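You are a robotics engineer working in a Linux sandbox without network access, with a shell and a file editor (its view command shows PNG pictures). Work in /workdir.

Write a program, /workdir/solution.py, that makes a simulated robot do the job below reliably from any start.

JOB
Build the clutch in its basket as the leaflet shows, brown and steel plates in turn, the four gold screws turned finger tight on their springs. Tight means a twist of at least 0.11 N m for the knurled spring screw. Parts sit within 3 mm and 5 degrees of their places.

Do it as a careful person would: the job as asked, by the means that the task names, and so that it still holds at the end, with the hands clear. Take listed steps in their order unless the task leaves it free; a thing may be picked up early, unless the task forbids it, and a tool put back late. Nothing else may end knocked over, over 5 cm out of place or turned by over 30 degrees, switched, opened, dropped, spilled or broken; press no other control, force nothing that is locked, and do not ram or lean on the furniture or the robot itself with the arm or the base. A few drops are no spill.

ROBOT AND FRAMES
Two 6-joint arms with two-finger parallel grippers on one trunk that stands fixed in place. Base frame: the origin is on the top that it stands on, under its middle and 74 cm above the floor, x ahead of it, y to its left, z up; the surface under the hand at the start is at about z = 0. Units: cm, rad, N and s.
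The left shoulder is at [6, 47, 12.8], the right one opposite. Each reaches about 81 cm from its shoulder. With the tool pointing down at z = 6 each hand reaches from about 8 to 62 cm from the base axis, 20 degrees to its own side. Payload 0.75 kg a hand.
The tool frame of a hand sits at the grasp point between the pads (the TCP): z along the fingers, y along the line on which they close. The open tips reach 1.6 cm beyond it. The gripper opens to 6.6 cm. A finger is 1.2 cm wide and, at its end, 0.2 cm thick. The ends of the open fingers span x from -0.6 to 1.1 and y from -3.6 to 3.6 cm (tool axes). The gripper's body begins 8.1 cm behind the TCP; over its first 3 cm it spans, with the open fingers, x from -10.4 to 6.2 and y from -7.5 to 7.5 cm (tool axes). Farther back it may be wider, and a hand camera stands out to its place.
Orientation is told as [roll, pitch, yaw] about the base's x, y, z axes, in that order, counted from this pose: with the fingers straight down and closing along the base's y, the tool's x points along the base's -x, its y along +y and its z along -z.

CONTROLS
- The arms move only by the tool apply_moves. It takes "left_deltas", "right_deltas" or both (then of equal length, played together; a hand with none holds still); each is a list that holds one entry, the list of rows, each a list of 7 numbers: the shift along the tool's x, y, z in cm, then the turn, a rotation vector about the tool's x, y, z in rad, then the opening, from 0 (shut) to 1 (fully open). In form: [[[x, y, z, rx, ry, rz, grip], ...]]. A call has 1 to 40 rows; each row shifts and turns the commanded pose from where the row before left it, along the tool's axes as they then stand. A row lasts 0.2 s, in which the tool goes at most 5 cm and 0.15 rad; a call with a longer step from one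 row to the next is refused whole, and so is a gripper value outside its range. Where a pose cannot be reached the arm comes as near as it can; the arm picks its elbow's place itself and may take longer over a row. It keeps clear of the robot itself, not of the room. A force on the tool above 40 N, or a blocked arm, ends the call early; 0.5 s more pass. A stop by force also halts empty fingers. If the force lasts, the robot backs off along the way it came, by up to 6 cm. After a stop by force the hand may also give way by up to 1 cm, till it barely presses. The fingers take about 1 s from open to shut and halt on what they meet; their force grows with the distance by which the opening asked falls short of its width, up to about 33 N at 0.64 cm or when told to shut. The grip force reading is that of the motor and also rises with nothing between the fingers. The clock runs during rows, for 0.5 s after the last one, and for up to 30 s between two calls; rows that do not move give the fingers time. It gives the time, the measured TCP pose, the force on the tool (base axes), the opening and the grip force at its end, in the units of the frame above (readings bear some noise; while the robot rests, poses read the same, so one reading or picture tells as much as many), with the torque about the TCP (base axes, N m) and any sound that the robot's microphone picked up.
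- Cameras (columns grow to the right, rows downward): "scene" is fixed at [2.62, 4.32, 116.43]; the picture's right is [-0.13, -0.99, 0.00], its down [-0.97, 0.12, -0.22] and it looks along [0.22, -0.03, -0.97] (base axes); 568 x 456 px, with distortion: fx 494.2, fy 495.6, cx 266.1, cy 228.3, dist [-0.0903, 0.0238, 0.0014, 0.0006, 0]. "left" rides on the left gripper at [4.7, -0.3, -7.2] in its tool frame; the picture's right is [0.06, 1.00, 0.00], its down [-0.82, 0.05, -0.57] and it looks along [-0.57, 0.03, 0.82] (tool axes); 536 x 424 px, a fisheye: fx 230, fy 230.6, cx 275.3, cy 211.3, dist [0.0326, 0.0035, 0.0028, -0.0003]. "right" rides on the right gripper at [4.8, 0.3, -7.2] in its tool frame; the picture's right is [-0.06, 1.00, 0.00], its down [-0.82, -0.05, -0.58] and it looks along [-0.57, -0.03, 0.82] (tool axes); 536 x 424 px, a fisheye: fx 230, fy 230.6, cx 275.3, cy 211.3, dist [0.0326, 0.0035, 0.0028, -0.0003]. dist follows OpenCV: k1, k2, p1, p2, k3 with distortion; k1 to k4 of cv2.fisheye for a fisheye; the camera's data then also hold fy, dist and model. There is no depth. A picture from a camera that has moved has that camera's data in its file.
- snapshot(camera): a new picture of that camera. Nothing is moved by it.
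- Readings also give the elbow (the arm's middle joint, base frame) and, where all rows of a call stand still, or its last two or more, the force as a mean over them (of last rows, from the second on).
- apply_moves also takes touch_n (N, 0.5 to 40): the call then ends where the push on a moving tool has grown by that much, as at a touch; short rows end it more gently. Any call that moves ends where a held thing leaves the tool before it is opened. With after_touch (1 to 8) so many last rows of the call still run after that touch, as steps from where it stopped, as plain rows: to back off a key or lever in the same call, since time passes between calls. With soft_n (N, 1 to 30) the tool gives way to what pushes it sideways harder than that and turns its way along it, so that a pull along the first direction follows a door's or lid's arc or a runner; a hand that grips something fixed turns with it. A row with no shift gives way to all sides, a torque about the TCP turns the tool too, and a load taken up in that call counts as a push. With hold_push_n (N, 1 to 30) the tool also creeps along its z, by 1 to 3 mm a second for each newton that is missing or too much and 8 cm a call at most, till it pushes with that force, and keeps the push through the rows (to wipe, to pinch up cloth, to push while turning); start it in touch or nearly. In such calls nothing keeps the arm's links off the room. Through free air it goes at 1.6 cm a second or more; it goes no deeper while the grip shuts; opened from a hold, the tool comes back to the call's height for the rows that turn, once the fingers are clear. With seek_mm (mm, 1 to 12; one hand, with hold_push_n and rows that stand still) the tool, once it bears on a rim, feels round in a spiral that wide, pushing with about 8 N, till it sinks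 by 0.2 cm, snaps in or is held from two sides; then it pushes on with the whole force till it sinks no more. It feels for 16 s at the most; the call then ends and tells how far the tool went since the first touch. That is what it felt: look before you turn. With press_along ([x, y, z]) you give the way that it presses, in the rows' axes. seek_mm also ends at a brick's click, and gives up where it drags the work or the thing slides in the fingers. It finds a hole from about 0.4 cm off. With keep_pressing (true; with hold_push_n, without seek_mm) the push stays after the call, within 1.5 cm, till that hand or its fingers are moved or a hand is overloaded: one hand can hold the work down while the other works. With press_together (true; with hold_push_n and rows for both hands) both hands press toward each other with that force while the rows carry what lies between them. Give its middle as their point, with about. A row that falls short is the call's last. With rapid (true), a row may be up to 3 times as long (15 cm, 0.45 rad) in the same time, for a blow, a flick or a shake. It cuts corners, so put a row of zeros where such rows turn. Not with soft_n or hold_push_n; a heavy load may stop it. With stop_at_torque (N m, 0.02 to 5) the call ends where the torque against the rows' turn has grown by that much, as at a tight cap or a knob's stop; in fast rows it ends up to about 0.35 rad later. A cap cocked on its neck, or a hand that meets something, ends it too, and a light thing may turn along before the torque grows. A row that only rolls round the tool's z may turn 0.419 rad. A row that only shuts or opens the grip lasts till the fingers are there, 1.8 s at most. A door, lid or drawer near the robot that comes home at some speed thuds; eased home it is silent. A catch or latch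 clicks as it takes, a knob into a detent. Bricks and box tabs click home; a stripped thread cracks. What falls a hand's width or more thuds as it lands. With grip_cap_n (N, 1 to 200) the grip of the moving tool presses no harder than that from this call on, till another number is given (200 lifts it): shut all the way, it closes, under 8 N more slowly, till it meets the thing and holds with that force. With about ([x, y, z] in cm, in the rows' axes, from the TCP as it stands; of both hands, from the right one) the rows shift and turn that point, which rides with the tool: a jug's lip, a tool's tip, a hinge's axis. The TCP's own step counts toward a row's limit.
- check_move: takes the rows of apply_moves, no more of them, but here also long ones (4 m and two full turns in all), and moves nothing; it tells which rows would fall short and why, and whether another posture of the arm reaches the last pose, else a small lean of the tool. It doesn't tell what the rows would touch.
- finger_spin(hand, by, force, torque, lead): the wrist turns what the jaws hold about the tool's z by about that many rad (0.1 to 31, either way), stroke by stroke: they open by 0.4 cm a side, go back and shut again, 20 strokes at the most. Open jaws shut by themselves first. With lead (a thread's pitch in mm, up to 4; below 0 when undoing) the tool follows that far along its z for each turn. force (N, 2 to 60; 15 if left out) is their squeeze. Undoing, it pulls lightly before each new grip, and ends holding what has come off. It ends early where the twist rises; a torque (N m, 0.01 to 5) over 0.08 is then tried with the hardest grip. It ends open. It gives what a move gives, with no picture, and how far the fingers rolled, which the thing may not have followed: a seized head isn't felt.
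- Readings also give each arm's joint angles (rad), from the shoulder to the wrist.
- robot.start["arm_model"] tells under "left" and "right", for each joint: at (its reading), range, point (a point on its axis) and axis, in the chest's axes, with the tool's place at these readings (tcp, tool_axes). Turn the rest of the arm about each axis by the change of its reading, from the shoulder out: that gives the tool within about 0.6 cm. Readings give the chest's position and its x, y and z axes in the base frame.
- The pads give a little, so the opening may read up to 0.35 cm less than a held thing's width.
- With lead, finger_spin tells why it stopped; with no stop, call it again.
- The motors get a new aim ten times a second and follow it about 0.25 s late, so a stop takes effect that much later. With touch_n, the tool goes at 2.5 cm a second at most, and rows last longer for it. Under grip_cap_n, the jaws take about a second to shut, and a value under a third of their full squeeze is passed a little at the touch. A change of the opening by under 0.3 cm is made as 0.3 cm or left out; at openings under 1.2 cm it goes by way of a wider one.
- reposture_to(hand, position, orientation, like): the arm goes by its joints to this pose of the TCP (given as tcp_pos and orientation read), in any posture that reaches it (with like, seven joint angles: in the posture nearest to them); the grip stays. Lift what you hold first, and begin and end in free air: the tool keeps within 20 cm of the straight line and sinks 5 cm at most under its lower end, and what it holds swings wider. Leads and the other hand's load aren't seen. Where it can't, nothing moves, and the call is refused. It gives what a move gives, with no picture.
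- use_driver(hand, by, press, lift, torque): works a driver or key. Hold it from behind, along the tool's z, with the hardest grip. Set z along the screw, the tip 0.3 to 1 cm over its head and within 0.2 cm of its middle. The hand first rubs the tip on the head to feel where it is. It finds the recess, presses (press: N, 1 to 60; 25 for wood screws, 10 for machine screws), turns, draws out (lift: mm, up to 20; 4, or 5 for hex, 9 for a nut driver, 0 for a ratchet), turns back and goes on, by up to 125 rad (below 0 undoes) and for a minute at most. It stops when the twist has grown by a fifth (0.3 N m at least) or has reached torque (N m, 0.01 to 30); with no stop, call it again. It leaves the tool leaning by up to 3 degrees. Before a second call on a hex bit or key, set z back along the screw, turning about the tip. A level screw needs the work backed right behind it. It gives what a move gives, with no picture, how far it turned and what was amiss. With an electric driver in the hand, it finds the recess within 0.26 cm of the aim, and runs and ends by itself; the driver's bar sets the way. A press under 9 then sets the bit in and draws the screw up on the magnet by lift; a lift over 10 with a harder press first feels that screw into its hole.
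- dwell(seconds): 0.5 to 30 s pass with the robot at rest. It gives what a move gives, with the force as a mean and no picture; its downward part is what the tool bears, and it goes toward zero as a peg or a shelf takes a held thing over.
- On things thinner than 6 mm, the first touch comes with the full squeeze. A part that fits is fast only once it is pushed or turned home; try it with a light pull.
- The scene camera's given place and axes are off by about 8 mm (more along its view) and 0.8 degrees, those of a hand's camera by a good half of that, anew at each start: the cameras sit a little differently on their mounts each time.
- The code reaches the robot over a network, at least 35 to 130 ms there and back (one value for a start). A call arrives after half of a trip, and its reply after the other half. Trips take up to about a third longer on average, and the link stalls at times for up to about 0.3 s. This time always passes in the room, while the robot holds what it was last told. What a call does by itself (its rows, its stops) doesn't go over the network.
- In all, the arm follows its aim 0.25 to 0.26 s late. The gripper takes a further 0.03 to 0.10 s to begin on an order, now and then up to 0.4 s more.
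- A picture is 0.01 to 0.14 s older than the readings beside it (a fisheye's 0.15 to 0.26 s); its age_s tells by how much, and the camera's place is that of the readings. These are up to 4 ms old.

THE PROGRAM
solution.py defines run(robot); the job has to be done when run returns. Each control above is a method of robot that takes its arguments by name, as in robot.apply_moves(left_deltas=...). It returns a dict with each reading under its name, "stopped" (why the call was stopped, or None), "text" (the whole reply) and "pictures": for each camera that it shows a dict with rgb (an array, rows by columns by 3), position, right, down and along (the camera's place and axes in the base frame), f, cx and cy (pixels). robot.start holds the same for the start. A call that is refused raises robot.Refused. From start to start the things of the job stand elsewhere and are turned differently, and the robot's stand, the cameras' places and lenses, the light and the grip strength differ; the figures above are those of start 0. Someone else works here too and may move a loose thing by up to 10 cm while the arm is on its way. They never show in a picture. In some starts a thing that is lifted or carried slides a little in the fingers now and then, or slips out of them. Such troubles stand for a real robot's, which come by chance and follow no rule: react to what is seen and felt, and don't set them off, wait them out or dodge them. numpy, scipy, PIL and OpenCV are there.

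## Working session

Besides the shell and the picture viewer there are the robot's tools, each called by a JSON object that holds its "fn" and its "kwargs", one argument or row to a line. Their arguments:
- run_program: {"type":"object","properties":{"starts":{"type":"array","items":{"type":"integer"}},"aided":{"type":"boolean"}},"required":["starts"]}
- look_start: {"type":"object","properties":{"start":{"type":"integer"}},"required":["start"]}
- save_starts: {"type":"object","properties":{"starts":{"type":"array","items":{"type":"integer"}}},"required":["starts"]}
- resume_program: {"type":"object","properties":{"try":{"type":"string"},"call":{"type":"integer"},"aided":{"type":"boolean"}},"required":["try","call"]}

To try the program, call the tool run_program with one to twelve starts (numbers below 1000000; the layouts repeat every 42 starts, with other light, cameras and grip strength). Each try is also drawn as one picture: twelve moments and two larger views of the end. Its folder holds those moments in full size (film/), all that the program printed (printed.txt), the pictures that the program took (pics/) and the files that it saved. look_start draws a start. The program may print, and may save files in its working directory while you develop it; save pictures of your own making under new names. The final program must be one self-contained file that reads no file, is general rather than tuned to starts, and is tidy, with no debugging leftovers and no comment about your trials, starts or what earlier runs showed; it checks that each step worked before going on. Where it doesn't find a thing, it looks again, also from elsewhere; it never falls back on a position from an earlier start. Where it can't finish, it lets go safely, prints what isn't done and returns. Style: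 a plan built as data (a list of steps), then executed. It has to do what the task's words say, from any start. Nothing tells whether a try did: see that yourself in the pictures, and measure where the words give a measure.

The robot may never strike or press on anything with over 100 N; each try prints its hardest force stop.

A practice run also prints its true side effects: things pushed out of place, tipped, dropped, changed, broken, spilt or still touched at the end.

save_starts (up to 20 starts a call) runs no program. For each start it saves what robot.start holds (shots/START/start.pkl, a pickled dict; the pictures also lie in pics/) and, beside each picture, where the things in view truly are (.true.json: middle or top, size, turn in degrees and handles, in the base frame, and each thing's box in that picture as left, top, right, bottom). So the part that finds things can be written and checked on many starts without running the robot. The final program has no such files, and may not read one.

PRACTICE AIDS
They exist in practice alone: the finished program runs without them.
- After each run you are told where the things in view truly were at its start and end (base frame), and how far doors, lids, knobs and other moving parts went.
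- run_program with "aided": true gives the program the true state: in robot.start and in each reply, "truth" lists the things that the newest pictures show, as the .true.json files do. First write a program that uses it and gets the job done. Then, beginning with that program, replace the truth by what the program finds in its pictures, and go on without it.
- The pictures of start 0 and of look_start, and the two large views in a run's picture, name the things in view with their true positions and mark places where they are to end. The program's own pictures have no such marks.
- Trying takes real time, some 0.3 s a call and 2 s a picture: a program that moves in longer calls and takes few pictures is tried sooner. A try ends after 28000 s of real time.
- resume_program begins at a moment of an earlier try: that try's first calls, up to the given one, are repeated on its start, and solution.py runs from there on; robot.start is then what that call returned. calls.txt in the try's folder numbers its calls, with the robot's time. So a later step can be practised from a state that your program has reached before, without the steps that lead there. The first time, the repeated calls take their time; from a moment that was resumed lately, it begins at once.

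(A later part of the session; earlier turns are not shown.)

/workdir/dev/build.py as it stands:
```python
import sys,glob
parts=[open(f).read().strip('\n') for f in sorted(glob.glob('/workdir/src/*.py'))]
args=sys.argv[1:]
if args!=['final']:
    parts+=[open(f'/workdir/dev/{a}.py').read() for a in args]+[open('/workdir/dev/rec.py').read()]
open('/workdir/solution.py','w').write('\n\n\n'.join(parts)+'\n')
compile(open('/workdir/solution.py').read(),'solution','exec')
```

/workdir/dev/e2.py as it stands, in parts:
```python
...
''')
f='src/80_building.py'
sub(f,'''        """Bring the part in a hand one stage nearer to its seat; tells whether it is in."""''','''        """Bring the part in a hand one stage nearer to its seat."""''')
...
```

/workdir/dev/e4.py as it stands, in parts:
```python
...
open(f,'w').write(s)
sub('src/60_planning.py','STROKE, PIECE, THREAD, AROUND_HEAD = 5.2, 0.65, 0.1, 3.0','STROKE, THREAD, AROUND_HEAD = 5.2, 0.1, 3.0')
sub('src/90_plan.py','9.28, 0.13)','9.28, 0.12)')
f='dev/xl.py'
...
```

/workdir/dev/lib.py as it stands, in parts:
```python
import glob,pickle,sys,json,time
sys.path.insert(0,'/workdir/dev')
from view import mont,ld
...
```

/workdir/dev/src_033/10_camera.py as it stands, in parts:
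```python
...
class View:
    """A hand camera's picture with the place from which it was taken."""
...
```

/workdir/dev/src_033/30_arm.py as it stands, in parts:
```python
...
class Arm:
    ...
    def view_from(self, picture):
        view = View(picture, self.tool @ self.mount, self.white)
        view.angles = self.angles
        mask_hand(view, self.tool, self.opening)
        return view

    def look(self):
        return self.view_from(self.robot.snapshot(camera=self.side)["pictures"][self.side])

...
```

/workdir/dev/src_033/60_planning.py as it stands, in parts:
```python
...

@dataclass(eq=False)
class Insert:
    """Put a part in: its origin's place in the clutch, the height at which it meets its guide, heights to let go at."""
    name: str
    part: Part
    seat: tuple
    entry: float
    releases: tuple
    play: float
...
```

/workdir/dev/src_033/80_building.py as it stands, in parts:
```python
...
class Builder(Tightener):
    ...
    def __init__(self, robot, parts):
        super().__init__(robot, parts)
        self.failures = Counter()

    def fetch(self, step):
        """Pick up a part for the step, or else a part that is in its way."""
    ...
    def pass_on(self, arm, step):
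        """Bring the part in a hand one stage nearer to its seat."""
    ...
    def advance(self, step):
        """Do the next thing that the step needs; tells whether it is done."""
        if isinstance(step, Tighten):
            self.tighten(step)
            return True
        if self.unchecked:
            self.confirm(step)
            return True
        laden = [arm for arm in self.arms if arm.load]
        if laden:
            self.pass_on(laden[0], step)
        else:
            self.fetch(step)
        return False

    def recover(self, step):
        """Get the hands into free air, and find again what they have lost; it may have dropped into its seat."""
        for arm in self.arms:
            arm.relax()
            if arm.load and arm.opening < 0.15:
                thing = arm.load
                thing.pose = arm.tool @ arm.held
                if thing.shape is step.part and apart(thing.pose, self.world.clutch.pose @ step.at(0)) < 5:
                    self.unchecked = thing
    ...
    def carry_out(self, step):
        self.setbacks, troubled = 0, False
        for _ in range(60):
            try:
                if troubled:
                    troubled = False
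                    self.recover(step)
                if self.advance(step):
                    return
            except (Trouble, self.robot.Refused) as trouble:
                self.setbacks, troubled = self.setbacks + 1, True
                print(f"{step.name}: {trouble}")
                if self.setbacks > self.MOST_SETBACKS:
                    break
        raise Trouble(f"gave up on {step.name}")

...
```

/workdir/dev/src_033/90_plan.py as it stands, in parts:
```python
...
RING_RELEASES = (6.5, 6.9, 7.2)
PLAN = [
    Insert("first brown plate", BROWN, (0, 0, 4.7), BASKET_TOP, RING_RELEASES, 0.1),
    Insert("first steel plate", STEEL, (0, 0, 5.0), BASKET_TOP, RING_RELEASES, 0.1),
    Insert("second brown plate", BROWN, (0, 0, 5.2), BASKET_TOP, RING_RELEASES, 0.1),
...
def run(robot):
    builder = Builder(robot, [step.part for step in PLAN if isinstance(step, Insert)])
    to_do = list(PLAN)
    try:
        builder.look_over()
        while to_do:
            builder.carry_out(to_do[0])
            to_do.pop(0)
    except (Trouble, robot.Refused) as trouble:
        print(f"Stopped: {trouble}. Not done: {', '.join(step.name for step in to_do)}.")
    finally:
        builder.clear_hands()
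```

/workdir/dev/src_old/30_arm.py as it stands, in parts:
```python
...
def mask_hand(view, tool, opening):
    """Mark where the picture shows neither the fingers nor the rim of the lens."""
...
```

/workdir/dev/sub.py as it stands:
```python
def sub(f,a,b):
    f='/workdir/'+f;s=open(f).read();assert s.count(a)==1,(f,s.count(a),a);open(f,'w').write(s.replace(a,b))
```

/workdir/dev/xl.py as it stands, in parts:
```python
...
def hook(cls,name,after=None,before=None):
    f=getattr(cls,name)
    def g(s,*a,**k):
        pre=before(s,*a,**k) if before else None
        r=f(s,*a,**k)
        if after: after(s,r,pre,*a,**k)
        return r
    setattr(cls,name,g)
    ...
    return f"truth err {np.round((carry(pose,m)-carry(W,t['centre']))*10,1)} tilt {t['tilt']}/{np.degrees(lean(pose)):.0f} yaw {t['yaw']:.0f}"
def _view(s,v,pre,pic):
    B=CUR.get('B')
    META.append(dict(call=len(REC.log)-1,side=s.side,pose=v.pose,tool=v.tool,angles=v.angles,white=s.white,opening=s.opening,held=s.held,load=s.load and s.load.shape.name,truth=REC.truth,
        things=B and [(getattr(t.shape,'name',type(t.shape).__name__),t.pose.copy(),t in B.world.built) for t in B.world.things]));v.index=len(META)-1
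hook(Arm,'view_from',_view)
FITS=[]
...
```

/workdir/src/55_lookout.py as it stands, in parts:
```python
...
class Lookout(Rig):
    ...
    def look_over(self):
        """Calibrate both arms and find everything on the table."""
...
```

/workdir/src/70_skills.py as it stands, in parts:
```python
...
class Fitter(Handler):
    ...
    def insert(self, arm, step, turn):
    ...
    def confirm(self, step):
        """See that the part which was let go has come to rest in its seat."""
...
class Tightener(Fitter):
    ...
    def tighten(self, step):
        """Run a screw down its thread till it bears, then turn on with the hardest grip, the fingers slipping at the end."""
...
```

```bash
cd /workdir; cat src/30_arm.py src/40_calibration.py src/46_fallen.py
```

```text
# ---------------------------------------------------------------- the arms

JOINTS = [0, 1, 3, 4, 5, 6]
LEVERS = np.array([50, 50, 45, 20, 22, 11])
SMOOTH_JOINTS, WRIST_JOINTS = [1, 3, 4, 5], [3, 4]
SAG = np.array([0, 0.0115, 0.0135, 0.031, 0.007, 0])
FRICTION, LOADED_FRICTION = np.array([0.0046, 0.001, 0.001, 0.0023, 0.0027, 0.0043]), np.array([0, 0.0074, 0.0068, 0, 0, 0])
MOST_TRIM = 0.009


def angle_about(axis, a, b):
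    return np.arctan2(axis @ cross(a, b), a @ b - (a @ axis) * (b @ axis))


class Linkage:
    """An arm's ideal geometry: waist, shoulder, elbow and a ball wrist."""

    def __init__(self, model, chest):
        self.rest = np.array(model["at"])[JOINTS]
        self.limits = np.array(model["range"])[JOINTS]
        self.points = carry(chest, np.array(model["point"])[JOINTS])
        self.axes = unit(np.array(model["axis"])[JOINTS]) @ chest[:3, :3].T
        self.rest_tool = chest @ frame(squared_up(np.array(model["tool_axes"], float).T), model["tcp"])
        self.roll_sense = np.sign(self.axes[5] @ self.rest_tool[:3, 2])

    def links(self, angles):
        moved = [np.eye(4)]
        for point, axis, angle in zip(self.points, self.axes, angles - self.rest):
            turn = rot(axis * angle)
            moved.append(moved[-1] @ frame(turn, point - turn @ point))
        return moved[1:]

    def tool(self, angles):
        return self.links(angles)[-1] @ self.rest_tool

    def forearm(self, angles):
        return carry(self.links(angles)[2], np.linspace(self.points[2], self.points[4], 6))

    def lags(self, angles):
        """By how much each joint trails its aim: from the weight beyond it, and from its friction."""
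        links = self.links(angles)
        places = np.array([carry(link, point) for link, point in zip(links, self.points)])
        axes = np.array([link[:3, :3] @ axis for link, axis in zip(links, self.axes)])
        masses = (places[2], 0.3 * (np.arange(6) < 2)), (places[4], 0.5 * (np.arange(6) < 3)), ((links[-1] @ self.rest_tool)[:3, 3], 0.4)
        moments = sum(mass * np.cross(axes, place - places)[:, 2] for place, mass in masses) / 30
        return SAG * moments, FRICTION + LOADED_FRICTION * np.abs(moments)

    def solve(self, pose):
        """Joint angles for a tool pose, elbow up and wrist bent down; None beyond the reach."""
        waist, lift, bend, twist, pitch, roll = self.axes
        shoulder, elbow, wrist = self.points[[1, 2, 4]]
        motion = pose @ inverse(self.rest_tool)
        goal, upper, fore = carry(motion, wrist) - shoulder, elbow - shoulder, wrist - elbow
        cosine = (goal @ goal - upper @ upper - fore @ fore) / (2 * np.sqrt((upper @ upper) * (fore @ fore)))
        if abs(cosine) > 1:
            return None
        first = angle_about(waist, wrist - shoulder, goal)
        third = np.arccos(cosine) - angle_about(bend, upper, fore)
        second = angle_about(lift, upper + rot(bend * third) @ fore, rot(-waist * first) @ goal)
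        left = (rot(waist * first) @ rot(lift * second) @ rot(bend * third)).T @ motion[:3, :3]
        fifth = np.arccos(np.clip(-twist @ left @ roll, -1, 1)) - np.arccos(-twist @ roll)
        fifth *= np.sign(angle_about(pitch, -twist, roll))
        fourth = angle_about(twist, rot(pitch * fifth) @ roll, left @ roll)
        sixth = angle_about(roll, pitch, (rot(twist * fourth) @ rot(pitch * fifth)).T @ left @ pitch)
        return wrapped(self.rest + np.array([first, second, third, fourth, fifth, sixth]))


class Arm:
    """One arm: where its hand truly is, and how to bring it somewhere in spite of the joints' friction."""
    ERROR_SIZES = np.r_[0.03, 0.012, 0.012, 0.06, 0.05, 0.06, 2.0, 2.0, 0.3, 0.008, 0.008, 0.008, 0.06, 0.06, 0.08, 0.004, 0.004, 0.004]

    def __init__(self, robot, side):
        self.robot, self.side = robot, side
        start = robot.start
        chest = frame(squared_up(np.array(start["chest axes"], float).T), start["chest position"])
        self.linkage = Linkage(start["arm_model"][side], chest)
        self.set_errors(np.zeros(18))
        self.note(start)
        self.aim, self.trim, self.anchored = self.angles, np.zeros(6), False
        self.grip = 1.0
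        self.white = np.ones(3)
        self.load = self.held = self.grasped = None
        self.attempts = 0
        self.mount = camera_mount(start["pictures"][side], self.linkage.tool(self.angles), self.opening)

    def set_errors(self, errors):
        """Offsets of the joints' readings, of the arm's foot and of the fingers."""
        self.errors = errors
        foot = frame(at=self.linkage.points[0])
        self.foot = foot @ nudge(errors[6:12]) @ inverse(foot)
        self.hand = nudge(errors[12:])

    def reading(self, name):
        return np.array(self.reply[f"{self.side}_{name}"], float)

    def note(self, reply):
        """Take in a reply; the tool's pose tells the joint angles more finely than their own readings."""
        self.reply = reply
        coarse = self.reading("joint angles")[JOINTS]
        fine = self.linkage.solve(frame(Rotation.from_euler("xyz", self.reading("orientation")).as_matrix() @ DOWN, self.reading("tcp_pos")))
        self.angles = fine if fine is not None and np.abs(fine - coarse).max() < 0.03 else coarse
        self.opening = float(self.reading("grip_width"))

    def tool_at(self, angles):
        return self.foot @ self.linkage.tool(angles + self.errors[:6]) @ self.hand

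    @property
    def tool(self):
        return self.tool_at(self.angles)

    @property
    def shoulder(self):
        return carry(self.foot, self.linkage.points[1])

    def bearing(self, point):
        return np.arctan2(*(point[:2] - self.shoulder[:2])[::-1])

    def range_to(self, point):
        return np.hypot(*(point[:2] - self.shoulder[:2]))

    def hull(self, angles):
        """Forearm, hand and load as balls."""
        hand = fingers(max(self.opening, self.grip * FULL_OPENING), ROUGH_FINGER) + HAND_BODY
        if self.load:
            hand += self.load.shape.hull.moved(self.held)
        return hand.moved(self.tool_at(angles)) + Balls.at(self.linkage.forearm(angles), 4.5).moved(self.foot)

    def solve(self, pose):
        """The joints' readings at a true tool pose, or None where the arm cannot work well."""
        angles = self.linkage.solve(inverse(self.foot) @ pose @ inverse(self.hand))
        if angles is None:
            return None
        angles = wrapped(angles - self.errors[:6])
        low, high = self.linkage.limits.T
        fits = np.all((angles > low + 0.06) & (angles < high - 0.06)) and angles[2] > 0.4 and angles[4] > 0.25
        return angles if fits else None

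    def strain(self, pose):
        """How awkward a tool pose is for the arm; infinite where it is out of reach."""
        angles = self.solve(pose)
        if angles is None:
            return np.inf
        _, lift, bend, twist, pitch, roll = angles
        near_ends = [0.9 - bend, bend - 2.4, 0.7 - pitch, pitch - 1.95, abs(roll) - 2.6, abs(twist) - 2.5, -1.4 - lift]
        return 12 * np.sum(np.maximum(near_ends, 0) ** 2) + 0.25 * twist ** 2 + 0.04 * roll ** 2

    def view_from(self, picture):
        view = View(picture, self.tool @ self.mount, self.white)
        view.angles = self.angles
        mask_hand(view, self.tool, self.opening)
        return view

    def look(self):
        return self.view_from(self.robot.snapshot(camera=self.side)["pictures"][self.side])

    def look_pose(self, target, azimuth, slant, distance, aside=0.0):
        """The tool pose that has a point in the free part of the picture."""
        axes = hand_axes(azimuth, slant)
        return frame(axes, target - axes @ (self.mount[:3, 3] + distance * unit(np.array([-0.12, aside, 1]))))

    def send(self, rows, **options):
        self.note(self.robot.apply_moves(**{self.side + "_deltas": [[[*map(float, row), self.grip] for row in rows]]}, **options))
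        self.anchored &= not self.reply["stopped"]
        return self.reply["stopped"]

    def anchor(self):
        """Name the commanded pose outright after a stop or a long way; rows only add to it, and their errors add up."""
        if self.anchored:
            return
        self.aim, self.trim = self.angles + self.linkage.lags(self.angles)[0], np.zeros(6)
        pose = self.linkage.tool(self.aim)
        orientation = Rotation.from_matrix(pose[:3, :3] @ DOWN).as_euler("xyz")
        try:
            self.note(self.robot.reposture_to(hand=self.side, position=pose[:3, 3].tolist(), orientation=orientation.tolist(),
                                              like=np.insert(self.aim, 2, 0).tolist()))
            self.anchored = not self.reply["stopped"]
        except self.robot.Refused:
            pass

    def play(self, aims, pause=2, **options):
        """Command a series of joint angles, one row each."""
        poses = [self.linkage.tool(angles) for angles in (self.aim, *aims)]
        rows = [difference(a, b) for a, b in zip(poses, poses[1:])] + [np.zeros(6)] * pause
        for first in range(0, len(rows), 40):
            stopped = self.send(rows[first:first + 40], **options)
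            if stopped:
                raise Stopped(f"the {self.side} arm was stopped: {stopped}")
        self.aim = aims[-1]

    def follow(self, path, pace=4.0):
        """Go through joint postures, leading each joint by its sag and its friction; pace is in cm a row."""
        self.anchor()
        aims, last = [self.aim], self.angles
        for angles in path:
            sag, friction = self.linkage.lags(angles)
            lead = friction * np.sign(angles - last) * (np.abs(angles - last) > 0.0006)
            taken_up = last + self.linkage.lags(last)[0] + self.trim + lead
            if np.abs(taken_up - aims[-1]).max() > 0.004 and np.abs(angles - last).max() > 0.02:
                aims += self.spaced(aims[-1], taken_up, 4.0)
            aims += self.spaced(aims[-1], angles + sag + self.trim + lead, pace)
            began, last = last, angles
        self.anchored &= np.abs(last - self.angles).max() < 0.3
        self.play(aims[1:])
        lag = self.aim - self.angles - sag
        if np.abs(lag).max() > 0.08:
            self.anchored = False
            raise Stopped(f"the {self.side} arm fell short of its aim")
        moved = (self.angles - began) * np.sign(lead) > 0.002
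        trim = np.where(moved, 0.6 * self.trim + 0.4 * (lag - lead), np.clip(self.trim, lag - friction, lag + friction))
        self.trim = np.clip(trim, -MOST_TRIM, MOST_TRIM)

    def relax(self):
        """Aim at where the arm is, so that it pushes on nothing."""
        self.trim = np.zeros(6)
        self.follow([self.angles])

    def spaced(self, a, b, pace):
        rough = [self.linkage.tool(a + (b - a) * share) for share in np.linspace(0, 1, 7)]
        steps = np.array([difference(p, q) for p, q in zip(rough, rough[1:])])
        longest = max(np.linalg.norm(steps[:, :3], axis=1).max() / pace, np.linalg.norm(steps[:, 3:], axis=1).max() / min(0.13, 0.06 * pace))
        count = max(1, int(np.ceil(6 * longest)))
        return [a + (b - a) * (k + 1) / count for k in range(count)]

    def line_to(self, pose):
        """Postures along the straight way to a pose, or None where a part of it is out of reach."""
        start = self.tool
        step = difference(start, pose)
        count = int(np.ceil(max(np.linalg.norm(step[:3]) / 1.5, np.linalg.norm(step[3:]) / 0.12, 1e-3)))
        path = [self.solve(blend(start, pose, (k + 1) / count)) for k in range(count)]
        if any(angles is None for angles in path) or np.abs(np.diff([self.angles, *path], axis=0)).max() > 0.8:
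            return None
        return path

    @staticmethod
    def adjusted(angles, joints, misses):
        """A posture in which some joints are turned so that misses(angles) become least."""
        angles = angles.copy()
        for _ in range(3):
            miss = misses(angles)
            slopes = np.stack([(misses(angles + step) - miss) / 1e-5 for step in 1e-5 * np.eye(6)[joints]], 1)
            angles[joints] -= np.linalg.solve(slopes.T @ slopes + np.eye(len(joints)), slopes.T @ miss)
        return angles

    def creep_to(self, pose, point):
        """A short way by shoulder and wrist alone, which is truer; None where it would tilt the tool too much."""
        axis = self.held[:3, 2] if self.load and self.load.shape.folds else Z

        def misses(angles):
            tool = self.tool_at(angles)
            return np.r_[carry(tool, point) - carry(pose, point), 5 * difference(pose, tool)[3:] @ axis]

        angles = self.adjusted(self.angles, SMOOTH_JOINTS, misses)
        tilt = np.linalg.norm(difference(pose, self.tool_at(angles))[3:])
        return [angles] if tilt < 0.028 and np.linalg.norm(misses(angles)) < 0.02 else None

    def miss(self, pose, points=TIP, height=0.5):
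        """How far points of the tool are from their places in a pose; height is what their height counts."""
        off = np.atleast_2d(carry(self.tool, points) - carry(pose, points))
        tilt = np.linalg.norm(difference(pose, self.tool)[3:])
        return np.hypot(np.hypot(off[:, 0], off[:, 1]).max(), height * off[:, 2].mean()) + 5 * max(0.0, tilt - 0.032)

    def move(self, pose, within=0.3, tries=3, pace=2.0, points=TIP, height=0.5):
        """Go straight to a pose and correct until the readings show it; tells whether they do."""
        for attempt in range(tries):
            if self.miss(pose, points, height) <= within:
                return True
            path = (self.miss(pose, points, 1) < 1.2 and self.creep_to(pose, np.atleast_2d(points).mean(0))) or self.line_to(pose)
            if path is None:
                raise Trouble(f"the {self.side} arm cannot reach a pose")
            self.follow(path, pace if attempt == 0 else 0.5)
        return self.miss(pose, points, height) <= within

    def press(self, force, **options):
        """Feel downward until the hand pushes with a force, then ease off."""
        self.send([np.zeros(6)] * 4, hold_push_n=force, press_along=(-self.tool[2, :3]).tolist(), **options)
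        self.anchored = False
        self.anchor()

    def wind(self, by, place, **options):
        """Roll the hand by its wrist alone, the finger tips about a place; gives the torque that remains against it."""
        self.anchor()
        axis = self.linkage.tool(self.angles)[:3, 2]
        rolled = self.angles + np.outer(np.linspace(0, by, 2 + int(abs(by) / 0.41))[1:], self.linkage.roll_sense * np.eye(6)[5])
        postures = [self.adjusted(start, WRIST_JOINTS, lambda angles: (carry(self.tool_at(angles), TIP) - place)[:2]) for start in rolled]
        try:
            self.play([angles + self.linkage.lags(angles)[0] + self.trim for angles in postures], pause=0, rapid=True, **options)
        except Stopped:
            if not self.resisted:
                raise
        return -np.sign(by) * self.reading("torque") @ axis

    @property
    def resisted(self):
        return "torque grew" in (self.reply["stopped"] or "")

    def set_opening(self, width, **options):
        self.grip = float(np.clip(width / FULL_OPENING, 0, 1))
        self.send([np.zeros(6)], **options)

    def shut(self, squeeze):
        self.set_opening(0, grip_cap_n=squeeze)
        self.send([np.zeros(6)] * 2)

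    def let_go(self, by):
        with suppress(Stopped):
            self.relax()
        self.set_opening(self.opening + by)
        self.load = self.held = self.grasped = None
        self.send([np.zeros(6)] * 2)
# ---------------------------------------------------------------- calibration on the clutch

def fit_clutch_roughly(view, guess):
    wide = [3, 3, 2, 0.08, 0.08, 0.15]
    on_base = fit_edges([view], outline_of(CLUTCH, groups=slice(1)), guess, wide, (36, 24, 14, 8, 4, 3)).pose
    fits = [fit_edges([view], outline_of(CLUTCH), pose, wide, (6, 4, 3, 2, 1.5)) for pose in (guess, on_base)]
    return max(fits, key=lambda fit: fit.support)


def find_clutch(view):
    """Try the model on every patch of blue."""
    blue = (blueness(view.rgb) > 0.12) & (view.clear > 0) & (view.rgb.max(2) > 30)
    patches, count = ndimage.label(ndimage.binary_closing(ndimage.binary_opening(blue), iterations=4))
    fits = []
    for patch in np.argsort(-np.bincount(patches.ravel(), minlength=count + 1)[1:])[:4] + 1:
        places = view.at_height(np.argwhere(patches == patch)[:, ::-1], BASE_TOP)[:, :2]
        middle, _, degrees = cv2.minAreaRect(places.astype(np.float32))
        for turn in (0.0, wrapped(np.radians(degrees), np.pi / 2)):
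            fits.append(fit_clutch_roughly(view, shift(*middle, 0) @ yawed(turn)))
    return [fit for fit in fits if fit.support > 0.6 and fit.count > 200 and lean(fit.pose) < 0.25]


def white_balance(views, clutch):
    """The gains that make the clutch's bare metal grey."""
    points = carry(clutch.pose, CLUTCH.bare_metal)
    colours = np.vstack([view.sample(view.rgb, view.project(points[in_sight(view, points, [clutch])])) for view in views])
    colours = colours[(colours.max(1) < 240) & (colours.min(1) > 40)]
    return np.median(colours[:, 1:2] / colours, 0)


@dataclass
class Sighting:
    """The clutch as one picture shows it, in the tool frame."""
    angles: np.ndarray
    pose: np.ndarray
    weight: np.ndarray

    @classmethod
    def of(cls, view, fit):
        covariance = 4 * fit.covariance + np.diag(np.square([0.03] * 3 + [0.0015] * 3))
        return cls(view.angles, inverse(view.tool) @ fit.pose, np.linalg.inv(np.linalg.cholesky(covariance)))


def calibrate(arm, sightings, clutch, clutch_known):
    """Fit the arm's errors, and the clutch's place unless it is known, to the sightings."""
    sizes = arm.ERROR_SIZES if clutch_known else np.r_[arm.ERROR_SIZES[:6], 0.3, 0.3, arm.ERROR_SIZES[8:]]

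    def placed(values):
        return clutch if clutch_known else shift(*values[18:20], 0) @ yawed(values[20])

    def misses(values):
        arm.set_errors(values[:18].copy())
        seen = [s.weight @ difference(s.pose, inverse(arm.tool_at(s.angles)) @ placed(values)) for s in sightings]
        return np.concatenate([*seen, values[:18] / sizes])

    first = arm.errors if clutch_known else np.r_[arm.errors, clutch[:2, 3], heading(clutch)]
    best = least_squares(misses, first, loss="soft_l1", f_scale=3.0, x_scale="jac", max_nfev=12).x
    return placed(best), np.sqrt(np.mean(misses(best)[:-18] ** 2))


def varied(postures, count):
    """The first posture and others that differ most from each other, in a handy order."""
    if not postures:
        return []
    scaled = np.array(postures) * [3, 2, 1.5, 1.5, 1.5, 0.6]
    chosen = [0]
    while len(chosen) < min(count, len(postures)):
        chosen.append(int(np.linalg.norm(scaled[:, None] - scaled[chosen], axis=2).min(1).argmax()))
    ordered = [chosen.pop(0)]
    while chosen:
        ordered.append(min(chosen, key=lambda k: np.abs(postures[k] - postures[ordered[-1]]).max()))
        chosen.remove(ordered[-1])
    return [postures[k] for k in ordered]
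# ---------------------------------------------------------------- finding a plate that has fallen onto other things

LEVELS = np.arange(0, 12, 0.1)


def relief(things, floor):
    """How high the things stand over points of the table."""
    heights = np.zeros(floor.shape[:-1], np.float32)
    for thing in things:
        near = np.linalg.norm((floor - thing.pose[:3, 3])[..., :2], axis=-1) < thing.shape.size
        columns = carry(inverse(thing.pose), floor[near][:, None] + LEVELS[:, None] * Z)
        heights[near] = np.maximum(heights[near], (thing.shape.inside(columns) * LEVELS).max(1))
    return heights


def resting_states(part, low, high, things):
    """The ways in which a plate can lie on the things: its place (x, y, z) and its lean (about x and y)."""
    cell, reach = 0.35, 19
    floor = lattice(np.arange(low[0], high[0], cell), np.arange(low[1], high[1], cell), [0])[:, :, 0]
    middles = floor[reach:-reach, reach:-reach]
    windows = np.lib.stride_tricks.sliding_window_view(relief(things, floor), middles.shape[:2])
    underside = lattice(*2 * [np.arange(-6.3, 6.4, 0.45)], [0]).reshape(-1, 3)
    underside = underside[part.distance(underside) < 0.08]
    leans = lattice(*2 * [0.08 * np.arange(-17, 18)], [0])[:, :, 0]
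    heights = np.empty(leans.shape[:2] + middles.shape[:2], np.float32)
    for index in np.ndindex(leans.shape[:2]):
        offsets = (underside @ rot(leans[index]).T).astype(np.float32)
        rows, columns = np.rint(offsets[:, :2] / cell).astype(int).T + reach
        heights[index] = (windows[rows, columns] - offsets[:, 2, None, None]).max(0)
    steady = (heights < ndimage.minimum_filter(heights, (3, 3, 1, 1)) + 0.05) & (np.linalg.norm(leans, axis=2) < 1.3)[..., None, None]
    a, b, i, j = np.nonzero(steady)
    return np.c_[middles[i, j, :2], heights[a, b, i, j], leans[a, b, :2]]


class Evidence:
    """For each cell of a space, how much the pictures agree on an edge and on a plate's colour there."""

    def __init__(self, views, part, low, high, others):
        self.origin, layers = np.r_[low, 0], []
        for z in np.arange(0, LEVELS[-1], Chart.CELL):
            chart = Chart(views, low, high, z)
            taken = sum(other.distance(chart.points) < 0.4 for other in others if isinstance(other.shape, Plate) and abs(other.core[2] - z) < 3)
            layers.append(np.stack([chart.of(sharp), chart.of(part.colours[0])], -1) * np.equal(taken, 0)[..., None])
        self.cells = np.stack(layers, 2).astype(np.float32)
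        self.marks = np.vstack([arc(radius, part.solids[0].high, 24).points for radius, *_ in part.circles])
        self.weights = np.repeat(np.array(part.circles)[:, 1:] * [1, 0.5], 24, 0) / 24

    def rate(self, states):
        scores = []
        for batch in np.array_split(states, 1 + len(states) // 4000):
            points = self.marks @ Rotation.from_rotvec(np.c_[batch[:, 3:], np.zeros(len(batch))]).as_matrix().transpose(0, 2, 1) + batch[:, None, :3]
            cells = np.clip(np.rint((points - self.origin) / Chart.CELL).astype(int), 0, np.subtract(self.cells.shape[:3], 1))
            scores.append((self.cells[cells[..., 0], cells[..., 1], cells[..., 2]] * self.weights).sum((1, 2)))
        return np.concatenate(scores)

    def climb(self, states):
        """Shake the states, keeping what gets better; gives the best of them, the best first."""
        dice, scores = np.random.default_rng(0), self.rate(states)
        for count, spread in ((4000, 0.25), (1200, 0.15), (400, 0.08)):
            best = np.argsort(-scores)[:count]
            states, scores = states[best], scores[best]
            for _ in range(25):
                trials = states + spread * dice.normal(size=states.shape) * [1, 1, 1, 0.2, 0.2]
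                rated = self.rate(trials)
                states, scores = np.where((rated > scores)[:, None], trials, states), np.maximum(rated, scores)
        return states[np.argsort(-scores)]


def find_fallen(views, part, low, high, others):
    """The likeliest pose of a plate that lies anyhow on the other things, and its score."""
    tried, results = [], []
    for state in Evidence(views, part, low, high, others).climb(resting_states(part, low, high, others)):
        if len(tried) < 8 and all(np.linalg.norm((state - earlier) * [1, 1, 1, 5, 5]) > 1 for earlier in tried):
            tried.append(state)
            results.append(polished(views, part, frame(rot([*state[3:], 0]), state[:3]), others))
    return max((result for result in results if not is_taken(Thing(part, result[0]), others)), key=lambda result: result[1], default=(None, 0))
```

```bash
cd /workdir; cat src/50_world.py src/55_lookout.py
```

```text
# ---------------------------------------------------------------- what is on the table, and ways between it

class World:
    def __init__(self, arms, parts):
        self.clutch, self.parts, self.mirages = None, parts, {part: [] for part in parts}
        self.fixtures = [Thing(MAST, np.eye(4))] + [Thing(ARM_FOOT, shift(*arm.shoulder[:2], 0)) for arm in arms]
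        self.forbidden, self.built, self.loose = [], [], []

    @property
    def standing(self):
        return ([self.clutch] if self.clutch else []) + self.fixtures + self.built

    @property
    def things(self):
        return self.standing + self.loose

    def missing(self, part):
        return self.parts.count(part) - sum(thing.shape is part for thing in self.built + self.loose)

    def besides(self, thing):
        return [other for other in self.things if other is not thing]

    @contextmanager
    def without(self, thing):
        loose, self.loose = self.loose, [other for other in self.loose if other is not thing]
        try:
            yield
        finally:
            self.loose = loose

    def keep_out(self, height, behind):
        """Until the table has been looked over, count it as covered to a height, and as high as the leaflet from some x on."""
        covered = Shape(Block((0, 0, 0), (100, 100, height)), Block((behind + 50, 0, 0), (50, 100, LEAFLET.TOP)))
        self.forbidden = [Thing(OFF_LIMITS, np.eye(4)), Thing(covered, np.eye(4))]

    def gaps(self, balls, extra=(), floor=0.0):
        """The balls' distances from the floor (first row) and from each thing that is near."""
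        rows = [balls.centres[:, 2] - balls.radii - floor]
        for thing in (*self.things, *self.forbidden, *extra):
            near = np.linalg.norm(balls.centres - thing.pose[:3, 3], axis=1) - balls.radii < thing.shape.size + 6
            if near.any():
                rows.append(np.full(len(near), 6.0))
                rows[-1][near] = thing.distance(balls.centres[near]) - balls.radii[near]
        return np.array(rows)


class Rig:
    """Both arms, moving through the room without touching anything."""
    CRUISE, CLUTTER = 13.0, 2.5

    def __init__(self, robot, parts):
        self.robot = robot
        self.arms = [Arm(robot, side) for side in ("right", "left")]
        self.world = World(self.arms, parts)
        self.dice = np.random.default_rng(0)

    def other(self, arm):
        return self.arms[arm is self.arms[0]]

    def other_body(self, arm):
        other = self.other(arm)
        return Thing(Shape(other.hull(other.angles)), np.eye(4))

    def room_at(self, arm, postures):
        hulls = [arm.hull(angles) for angles in postures]
        balls = Balls(np.vstack([hull.centres for hull in hulls]), np.concatenate([hull.radii for hull in hulls]))
        return self.world.gaps(balls, extra=[self.other_body(arm)], floor=self.CLUTTER).min(0).reshape(len(hulls), -1).min(1)

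    @staticmethod
    def raised(arm, pose, by):
        """A pose higher up, drawn in toward the shoulder as far as the arm needs it."""
        inward = -rot(arm.bearing(pose[:3, 3]) * Z) @ X
        poses = (frame(at=by * Z + back * inward) @ pose for back in np.arange(0, 16, 0.5))
        return next((pose for pose in poses if arm.solve(pose) is not None), None)

    def ways(self, arm, goal):
        """Ways to a posture, the plainest first."""
        def above(angles):
            pose = self.raised(arm, arm.tool_at(angles), max(2.0, self.CRUISE - np.min(arm.hull(angles).centres[:, 2])))
            return [] if pose is None else [arm.solve(pose)]

        def drawn_in(angles, height):
            bearing = arm.bearing(arm.tool_at(angles)[:3, 3])
            home = arm.solve(frame(hand_axes(bearing), arm.shoulder * [1, 1, 0] + rot(bearing * Z) @ [27, 0, height]))
            return [] if home is None else [np.r_[home[:5], angles[5]]]

        leave, arrive = above(arm.angles), above(goal)
        yield from ([goal], leave + [goal], arrive + [goal], leave + arrive + [goal])
        for height in (24, 16, 30):
            for first, last in (([], []), (leave, []), ([], arrive), (leave, arrive)):
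                yield first + drawn_in(arm.angles, height) + drawn_in(goal, height) + last + [goal]
        for count in range(240):
            via = arm.angles + (goal - arm.angles) * self.dice.random(6) + 0.25 * self.dice.normal(size=6)
            if arm.strain(arm.tool_at(via)) < 6:
                yield leave * (count % 4 > 1) + [via] + arrive * (count % 2) + [goal]

    def travel(self, arm, pose):
        goal = arm.solve(pose)
        if goal is None:
            raise Trouble(f"the {arm.side} arm cannot reach a pose")
        best, best_lack = None, 1.5
        for count, way in enumerate(self.ways(arm, goal)):
            stops = [arm.angles, *way]
            postures = np.vstack([np.linspace(a, b, 2 + int(np.linalg.norm((b - a) * LEVERS) / 2)) for a, b in zip(stops, stops[1:])])
            gone = np.r_[0, np.cumsum(np.linalg.norm(np.diff(postures, axis=0) * LEVERS, axis=1))]
            room = self.room_at(arm, postures)
            wanted = np.minimum(2.8, np.minimum(room[0] + 0.15 * gone, room[-1] + 0.15 * (gone[-1] - gone)) - 0.2)
            lack = np.max(wanted - room)
            if lack < best_lack and room.min() > min(0.3, room[0] - 0.1, room[-1] - 0.1):
                best, best_lack = way, lack
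            if best_lack <= 0.01 * count:
                break
        if best is None:
            raise Trouble(f"the {arm.side} arm finds no free way")
        arm.follow(best, 3.0 if arm.load else 4.0)

    def park(self, arm):
        outward = np.sign(arm.shoulder[1]) * 0.1
        pose = frame(hand_axes(outward), arm.shoulder * [1, 1, 0] + rot(outward * Z) @ [20, 0, 24])
        if arm.miss(pose) > 4:
            self.travel(arm, pose)

    def rise(self, arm, by):
        """Lift the hand straight up, as far as that goes, and on inward."""
        start = arm.tool
        straight = [height for height in np.arange(by, 0.4, -0.5) if arm.solve(shift(0, 0, height) @ start) is not None]
        if straight:
            arm.move(shift(0, 0, straight[0]) @ start, 0.2, 1, 1.2)
        slanting = self.raised(arm, start, by)
        if (not straight or straight[0] < by - 0.1) and slanting is not None:
            arm.move(slanting, 0.2, 1, 1.2)
# ---------------------------------------------------------------- looking about

class Lookout(Rig):
    """Finds out where the arms truly are and what lies where."""

    def __init__(self, robot, parts):
        super().__init__(robot, parts)
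        self.setbacks, self.lost = 0, []

    def noise(self):
        """Added to costs, so that after a setback another way is tried."""
        return 0.7 * min(self.setbacks, 4) * self.dice.random()

    def use(self, arm):
        self.park(self.other(arm))

    def free_postures(self, arm, poses, room):
        postures = [arm.solve(pose) for pose in poses if arm.strain(pose) < 2.5]
        return [angles for angles, gap in zip(postures, self.room_at(arm, postures)) if gap > room] if postures else []

    def look_from(self, arm, angles):
        self.travel(arm, arm.tool_at(angles))
        if arm.grip < 1:
            arm.set_opening(FULL_OPENING)
        return arm.look()

    def first_views(self):
        yield [arm.view_from(self.robot.start["pictures"][arm.side]) for arm in self.arms]
        for arm in self.arms:
            self.use(arm)
            for place in lattice((32, 24), np.sign(arm.shoulder[1]) * np.array([0, -10, 12]), [0]).reshape(-1, 3):
                poses = [arm.look_pose(place, arm.bearing(place), slant, 34) for slant in (0.3, 0.5, 0.7)]
                yield [self.look_from(arm, angles) for angles in self.free_postures(arm, poses, 2)[:1]]

    def find_the_clutch(self):
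        self.world.keep_out(11, 48)
        for views in self.first_views():
            fits = [fit for view in views for fit in find_clutch(view)]
            if fits:
                pose = max(fits, key=lambda fit: fit.support).pose
                self.world.clutch = Thing(CLUTCH, shift(*pose[:2, 3], 0) @ yawed(heading(pose)))
                self.world.keep_out(8, pose[0, 3] + 20)
                return
        raise Trouble("the clutch basket is nowhere to be seen")

    def calibrate(self, arm, clutch_known):
        """Look at the clutch from all sides, and learn the arm's errors from where it appears."""
        clutch = self.world.clutch
        middle = carry(clutch.pose, 3 * Z)
        poses = [arm.look_pose(middle, arm.bearing(middle) + turn, slant, distance, aside) for slant in (0.2, 0.45, 0, 0.75, -0.3)
                 for turn in both_ways(0.8, 1.6, 2.5) for distance in (28, 24) for aside in both_ways(0.3)]
        postures = self.free_postures(arm, poses, 4.5)
        views, sightings = [], []
        for angles in varied(postures, 8) + varied(postures[1::2], 8):
            view = self.look_from(arm, angles)
            fit = fit_clutch_roughly(view, clutch.pose)
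            if fit.support > 0.68 and fit.count > 200 and abs(difference(clutch.pose, fit.pose)[5]) < 0.4:
                views.append(view)
                sightings.append(Sighting.of(view, fit))
                clutch.pose, misfit = calibrate(arm, sightings, clutch.pose, clutch_known)
                if len(sightings) >= 8 and misfit < 1.5:
                    break
        else:
            if len(sightings) < 5 or misfit > 3:
                raise Trouble(f"the {arm.side} camera does not show the clutch well enough")
        for view in views:
            view.tool, view.pose = arm.tool_at(view.angles), arm.tool_at(view.angles) @ arm.mount
        arm.white = white_balance(views, clutch)
        if not clutch_known:
            clutch.pose = max((clutch.pose, clutch.pose @ yawed(np.pi / 2)),
                              key=lambda pose: fit_edges(views, outline_of(CLUTCH), pose, [0.1] * 3 + [0.005] * 3, (2, 1.5)).support)

    def survey(self, arm):
        """Pictures that show the arm's part of the table, each place from several sides."""
        cells = lattice(np.arange(1, 72, 3), np.arange(-63, 64, 3), [1]).reshape(-1, 3)
        own, foreign = (np.hypot(*(cells - each.shoulder)[:, :2].T) for each in (arm, self.other(arm)))
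        cells = cells[(own > 11) & (own < 70) & (own < foreign + 8)]
        inward = -np.sign(arm.shoulder[1])
        poses = [frame(hand_axes(inward * bearing + turn, slant), arm.shoulder * [1, 1, 0] + rot(inward * bearing * Z) @ [reach, 0, height])
                 for bearing in np.arange(-0.7, 1.5, 0.3) for reach, height in ((18, 22), (28, 22), (38, 22), (47, 19), (42, 32))
                 for turn in both_ways(0.9, 1.8) for slant in (0.15, 0.5)]
        postures = self.free_postures(arm, poses, 3)
        eye, worth = arm.look(), []
        for angles in postures:
            eye.tool, eye.pose = arm.tool_at(angles), arm.tool_at(angles) @ arm.mount
            distance = np.linalg.norm(cells - eye.eye, axis=1)
            worth.append(eye.sees(cells) * ramp(distance, 52, 32) * ramp(eye.eye[2] / distance, 0.45, 0.7))
        lack, chosen = np.full(len(cells), 2.6), []
        while len(chosen) < 11:
            gains = np.minimum(worth, lack) @ lack
            gains[chosen] = 0
            if gains.max() < 0.04 * len(cells):
                break
            chosen.append(int(gains.argmax()))
            lack = np.maximum(lack - worth[chosen[-1]], 0)
        return [self.look_from(arm, angles) for angles in varied([postures[k] for k in chosen], len(chosen))]

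    def by_range(self, point):
        return sorted(self.arms, key=lambda arm: arm.range_to(point))

    def close_views(self, thing, arm, count=2, distance=None):
        """Pictures of a thing from close by and from different sides."""
        self.use(arm)
        near = distance or (17 if isinstance(thing.shape, SmallPart) else 23)
        options = []
        for turn, slant, farther in lattice(np.linspace(-np.pi, np.pi, 12, endpoint=False), (0.15, 0.4, 0.65, 0.9), (0, 4, 9)).reshape(-1, 3):
            pose = arm.look_pose(thing.core, arm.bearing(thing.core) + turn, slant, near + farther)
            cost = arm.strain(pose) + 0.2 * farther + 2 * abs(slant - 0.4) + 0.2 * abs(turn) + self.noise()
            if np.isfinite(cost):
                options.append((cost, arm.solve(pose), (pose @ arm.mount)[:3, 3]))
        rooms = self.room_at(arm, [angles for _, angles, _ in options]) if options else []
        options = [(cost + 6 * self.veiled(thing, eye), angles, unit(eye - thing.core))
                   for (cost, angles, eye), room in zip(options, rooms) if room > 2.5]
        views = []
        while options and len(views) < count:
            _, angles, side = min(options, key=lambda option: option[0])
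            views.append(self.look_from(arm, angles))
            options = [(cost + 12 * max(0, 0.6 - np.linalg.norm(other - side)), later, other) for cost, later, other in options if later is not angles]
        return views

    def veiled(self, thing, eye):
        """How much of a thing is hidden from eye; a plate that is seen edge on counts as hidden."""
        edge_on = isinstance(thing.shape, Plate) * ramp(abs(unit(eye - thing.core) @ thing.pose[:3, 2]), 0.75, 0.3)
        return edge_on + np.mean(~unhidden(eye, thing.rims, self.world.besides(thing)))

    def views_round(self, thing, count, distance=None):
        """Close views from both arms, as far as they reach."""
        near, far = self.by_range(thing.core)
        views = self.close_views(thing, far, count // 2, distance) if far.range_to(thing.core) < 72 else []
        return views + self.close_views(thing, near, count - len(views), distance)

    def note_parts(self, views, low, high, parts, heights=()):
        """Add to the loose things those missing parts that the pictures show."""
        world = self.world
        charts = [Chart(views, low, high, z) for z in (1.3, 0.3, 2.2, *heights)]
        for part in parts:
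            world.loose += find_parts(views, part, charts, world.things, world.missing(part), world.mirages[part])

    def look_over(self):
        """Calibrate both arms and find everything on the table."""
        world, views = self.world, []
        self.find_the_clutch()
        for rank, arm in enumerate(self.by_range(world.clutch.pose[:3, 3])):
            self.use(arm)
            self.calibrate(arm, rank > 0)
            views += self.survey(arm)
        for shape, z in ((LEAFLET, 0.3), (REST, 1.3), (RACK, 2.2)):
            world.fixtures += find_fixtures(views, shape, Chart(views, *TABLE, z), world.standing)
        if any(thing.shape is LEAFLET for thing in world.fixtures):
            world.forbidden.pop()
        self.note_parts(views, *TABLE, PARTS)

    def search(self, part):
        """Look the whole table over again for a part."""
        views = []
        for arm in self.arms:
            self.use(arm)
            views += self.survey(arm)
        self.note_parts(views, *TABLE, [part])
        self.world.mirages[part].clear()

    def search_near(self, part, place):
        """Look for a part that has gone from a place. By the clutch it may stand high, so the hands keep above that."""
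        world, low, high = self.world, place[:2] - 19, place[:2] + 19
        world.forbidden.append(Thing(Shape(Tube(12, 0, 10.5)), world.clutch.pose))
        try:
            views = self.views_round(Thing(part, shift(*place[:2], 2)), 6, 25)
        finally:
            world.forbidden.pop()
        if views and isinstance(part, Plate):
            pose, score = find_fallen(views, part, low, high, world.things)
            if score > part.least_score:
                return world.loose.append(Thing(part, pose))
        if views:
            self.note_parts(views, low, high, [part], np.arange(3.3, 11, 1.1) if isinstance(part, SmallPart) else ())

    def find_again(self, part, place):
        """Search round a place, then the whole table, then round the clutch; tells whether the part is found."""
        lacking = self.world.missing(part)
        self.search_near(part, place)
        if self.world.missing(part) == lacking:
            self.search(part)
        if self.world.missing(part) == lacking:
            self.search_near(part, self.world.clutch.pose[:3, 3])
        return self.world.missing(part) < lacking

    def examine(self, thing):
        """Measure a loose thing's pose from close by."""
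        part, others = thing.shape, self.world.besides(thing)
        views = self.close_views(thing, self.by_range(thing.core)[0])
        if not views:
            raise Trouble(f"the {part.name} cannot be looked at")
        pose, score = locate(views, part, thing.pose, others)
        if 0.3 < score < (0.84 if part is SCREW else 0.72):
            pose, score = locate(self.views_round(Thing(part, pose), 4) or views, part, pose, others)
        if score < 0.55 - 0.02 * min(self.setbacks, 6) or is_taken(Thing(part, pose), others):
            self.world.loose.remove(thing)
            self.world.mirages[part].append(frame(at=thing.core))
            self.lost.append(thing)
            raise Trouble(f"the {part.name} is not where it was")
        thing.pose = pose
```

```bash
cd /workdir; cat > dev/e.py <<'E'
import sys;sys.path.insert(0,'/workdir/dev')
from sub import sub
sub('src/55_lookout.py','''        yield [arm.view_from(self.robot.start["pictures"][arm.side]) for arm in self.arms]
''','''        yield [arm.look() for arm in self.arms]
''')
sub('src/60_planning.py','''@dataclass(eq=False)
class Insert:''','''@dataclass(eq=False)
class LookOver:
    """Calibrate the arms and find what is on the table."""
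    name: str


@dataclass(eq=False)
class Insert:''')
sub('src/80_building.py','''        if isinstance(step, Tighten):
            self.tighten(step)
            return True
        if self.unchecked:
            self.confirm(step)
            return True
        laden = [arm for arm in self.arms if arm.load]
        if laden:
            self.pass_on(laden[0], step)
        else:
            self.fetch(step)
        return False
''','''        laden = [arm for arm in self.arms if arm.load]
        if isinstance(step, LookOver):
            self.look_over()
        elif isinstance(step, Tighten):
            self.tighten(step)
        elif self.unchecked:
            self.confirm(step)
        elif laden:
            self.pass_on(laden[0], step)
            return False
        else:
            self.fetch(step)
            return False
        return True
''')
sub('src/80_building.py','''        self.failures = Counter()
''','''        self.failures = Counter()
        self.mishaps = Trouble, ValueError, robot.Refused
''')
sub('src/80_building.py','''            except (Trouble, self.robot.Refused) as trouble:
                self.setbacks''','''            except self.mishaps as trouble:
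                self.setbacks''')
sub('src/80_building.py','''                except (Trouble, self.robot.Refused) as trouble:
                    print(f"clearing''','''                except self.mishaps as trouble:
                    print(f"clearing''')
sub('src/90_plan.py','''PLAN = [
''','''PLAN = [
    LookOver("looking the table over"),
''')
sub('src/90_plan.py','''        builder.look_over()
''','')
sub('src/90_plan.py','except (Trouble, robot.Refused) as trouble:','except Trouble as trouble:')
E
python dev/e.py; grep -n "view_from" src/*.py; cat dev/t18.py; grep -n "PLAN" dev/x*.py dev/rec.py | cut -c1-200
```

```text
src/30_arm.py:147:    def view_from(self, picture):
src/30_arm.py:154:        return self.view_from(self.robot.snapshot(camera=self.side)["pictures"][self.side])
from lib import *
# planning smoke test on recorded states
for f in sorted(glob.glob('/workdir/runs/027_start%s/state*'%sys.argv[1])):
    k=int(f.split('state')[1][:2]);st=PLAN[k]
    if not isinstance(st,Insert) or k not in(0,1,5,6,7,11): continue
    B=load_state(f,None);B.setbacks=0
    th=[t for t in B.world.loose if t.shape is st.part][0];t0=time.time();c,kind,take=B.route(st,th)
    lay=take and next(B.layings(take.arm,st.part,take.grip.pose,take.grip.width),None)
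    print(st.name,round(c,1),kind and kind.__name__,take and take.arm.side,'lay',None if lay is None else lay[:3,3].round(1),'%.1fs'%(time.time()-t0))
dev/x12.py:3:    f=glob.glob('/workdir/runs/027_start%s/state12_*'%os.getcwd().split('start')[-1].split('_')[0])[0];B=CUR['B']=load_state(f,robot);step=CUR['step']=PLAN[12]
dev/x8.py:3:    f=glob.glob('/workdir/runs/025_start%s/state12_*'%os.getcwd().split('start')[-1].split('_')[0])[0];B=CUR['B']=load_state(f,robot);step=CUR['step']=PLAN[12]
dev/xdrop.py:20:ALL=list(PLAN)
dev/xdrop.py:22:    B=Builder(robot,[s.part for s in PLAN if isinstance(s,Insert)])
dev/xdrop.py:25:        for k in ONLY or range(len(PLAN)): B.carry_out(PLAN[k])
dev/xl.py:79:    save_state(f'state{PLAN.index(step):02d}_{n}.pkl',s)
dev/xl.py:94:                for step in PLAN[k:last]: B.carry_out(step)
dev/xt.py:32:    B=Builder(robot,[s.part for s in PLAN if isinstance(s,Insert)])
dev/xt.py:35:        for k in (11,15): B.carry_out(PLAN[k]);probe(B,PLAN[k+1])
```

```bash
cd /workdir; cat > dev/e.py <<'E'
import sys;sys.path.insert(0,'/workdir/dev')
from sub import sub
sub('src/30_arm.py','''    def view_from(self, picture):
        view = View(picture, self.tool @ self.mount, self.white)
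        view.angles = self.angles
        mask_hand(view, self.tool, self.opening)
        return view

    def look(self):
        return self.view_from(self.robot.snapshot(camera=self.side)["pictures"][self.side])
''','''    def look(self):
        view = View(self.robot.snapshot(camera=self.side)["pictures"][self.side], self.tool @ self.mount, self.white)
        view.angles = self.angles
        mask_hand(view, self.tool, self.opening)
        return view
''')
sub('dev/xl.py',"def _view(s,v,pre,pic):","def _view(s,v,pre):")
sub('dev/xl.py',"hook(Arm,'view_from',_view)","hook(Arm,'look',_view)")
E
python dev/e.py; cat dev/xbase.py | head -60; python dev/build.py xbase xexp xl; df -h /workdir | tail -1
```

```text
import pickle
VIEWS={}
def keep(name,v): VIEWS[name]=v; return v
def dump():
    pickle.dump({k:dict(v.__dict__,rgb=v.rgb.astype(np.float16),clear=v.clear>0,layers={}) for k,v in VIEWS.items()},open('views.pkl','wb'))
def truth_to_world(robot,clutch):
    br=[t['centre'] for t in robot.start['truth'] if 'brown' in t['name']]
    return clutch@shift(-min(t[0] for t in br)-4.5,19-min(t[1] for t in br),0)
class _P(pickle.Pickler):
    def persistent_id(s,o):
        if type(o).__name__ in('Recorder','Replay','Fake'): return ('robot',)
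        if isinstance(o,type) and globals().get(o.__name__) is o and o.__module__==Arm.__module__: return ('g',o.__name__)
        if isinstance(o,Shape):
            for k,v in globals().items():
                if v is o: return ('g',k)
def save_state(name,obj):
    with open(name,'wb') as f: _P(f).dump(obj)
def load_state(name,robot):
    class U(pickle.Unpickler):
        def persistent_load(s,p): return robot if p[0]=='robot' else globals()[p[1]]
    return U(open(name,'rb')).load()
/dev/vda        252G   11G   72G  13% /
```

```bash
cd /workdir; cat > dev/e.py <<'E'
import sys;sys.path.insert(0,'/workdir/dev')
from sub import sub
sub('dev/xbase.py',"        if isinstance(o,type) and globals()","        if isinstance(o,type) and 'Refus' in o.__name__: return ('g','Trouble')\n        if isinstance(o,type) and globals()")
E
python dev/e.py; cat dev/rec.py; python dev/build.py xbase xexp xl; python -c "
print([ (n, n%42) for n in (40, 2100, 2143, 2186, 2229, 2272, 2315)])"
```

```text
# ---- dev recorder
import pickle as _pk, time as _time
class Recorder:
    def __init__(s,robot):
        s._r=robot; s.start=robot.start; s.Refused=robot.Refused; s.log=[]; s.truth=robot.start.get('truth'); s.t=0
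    @staticmethod
    def pack(r):
        r=dict(r)
        if r.get('pictures'):
            r['pictures']={k:{**p,'rgb':cv2.imencode('.png',p['rgb'])[1]} for k,p in r['pictures'].items()}
        return r
    def __getattr__(s,name):
        def call(**kw):
            try: r=getattr(s._r,name)(**kw)
            except s.Refused as e:
                s.log.append((name,kw,str(e))); raise
            s.log.append((name,kw,s.pack(r))); s.t=r.get('t',s.t)
            if r.get('truth'): s.truth=r['truth']
            return r
        return call
    def save(s): _pk.dump((s.pack(s.start),s.log),open('rec.pkl','wb'))
_run=run
def run(robot):
    global REC
    np.set_printoptions(precision=2,suppress=True,linewidth=170)
    REC=r=Recorder(robot)
    try: _run(r)
    finally: r.save(); print('calls',len(r.log),'pics',sum(l[0]=='snapshot' for l in r.log),'cpu',round(_time.process_time()))
[(40, 40), (2100, 0), (2143, 1), (2186, 2), (2229, 3), (2272, 4), (2315, 5)]
```

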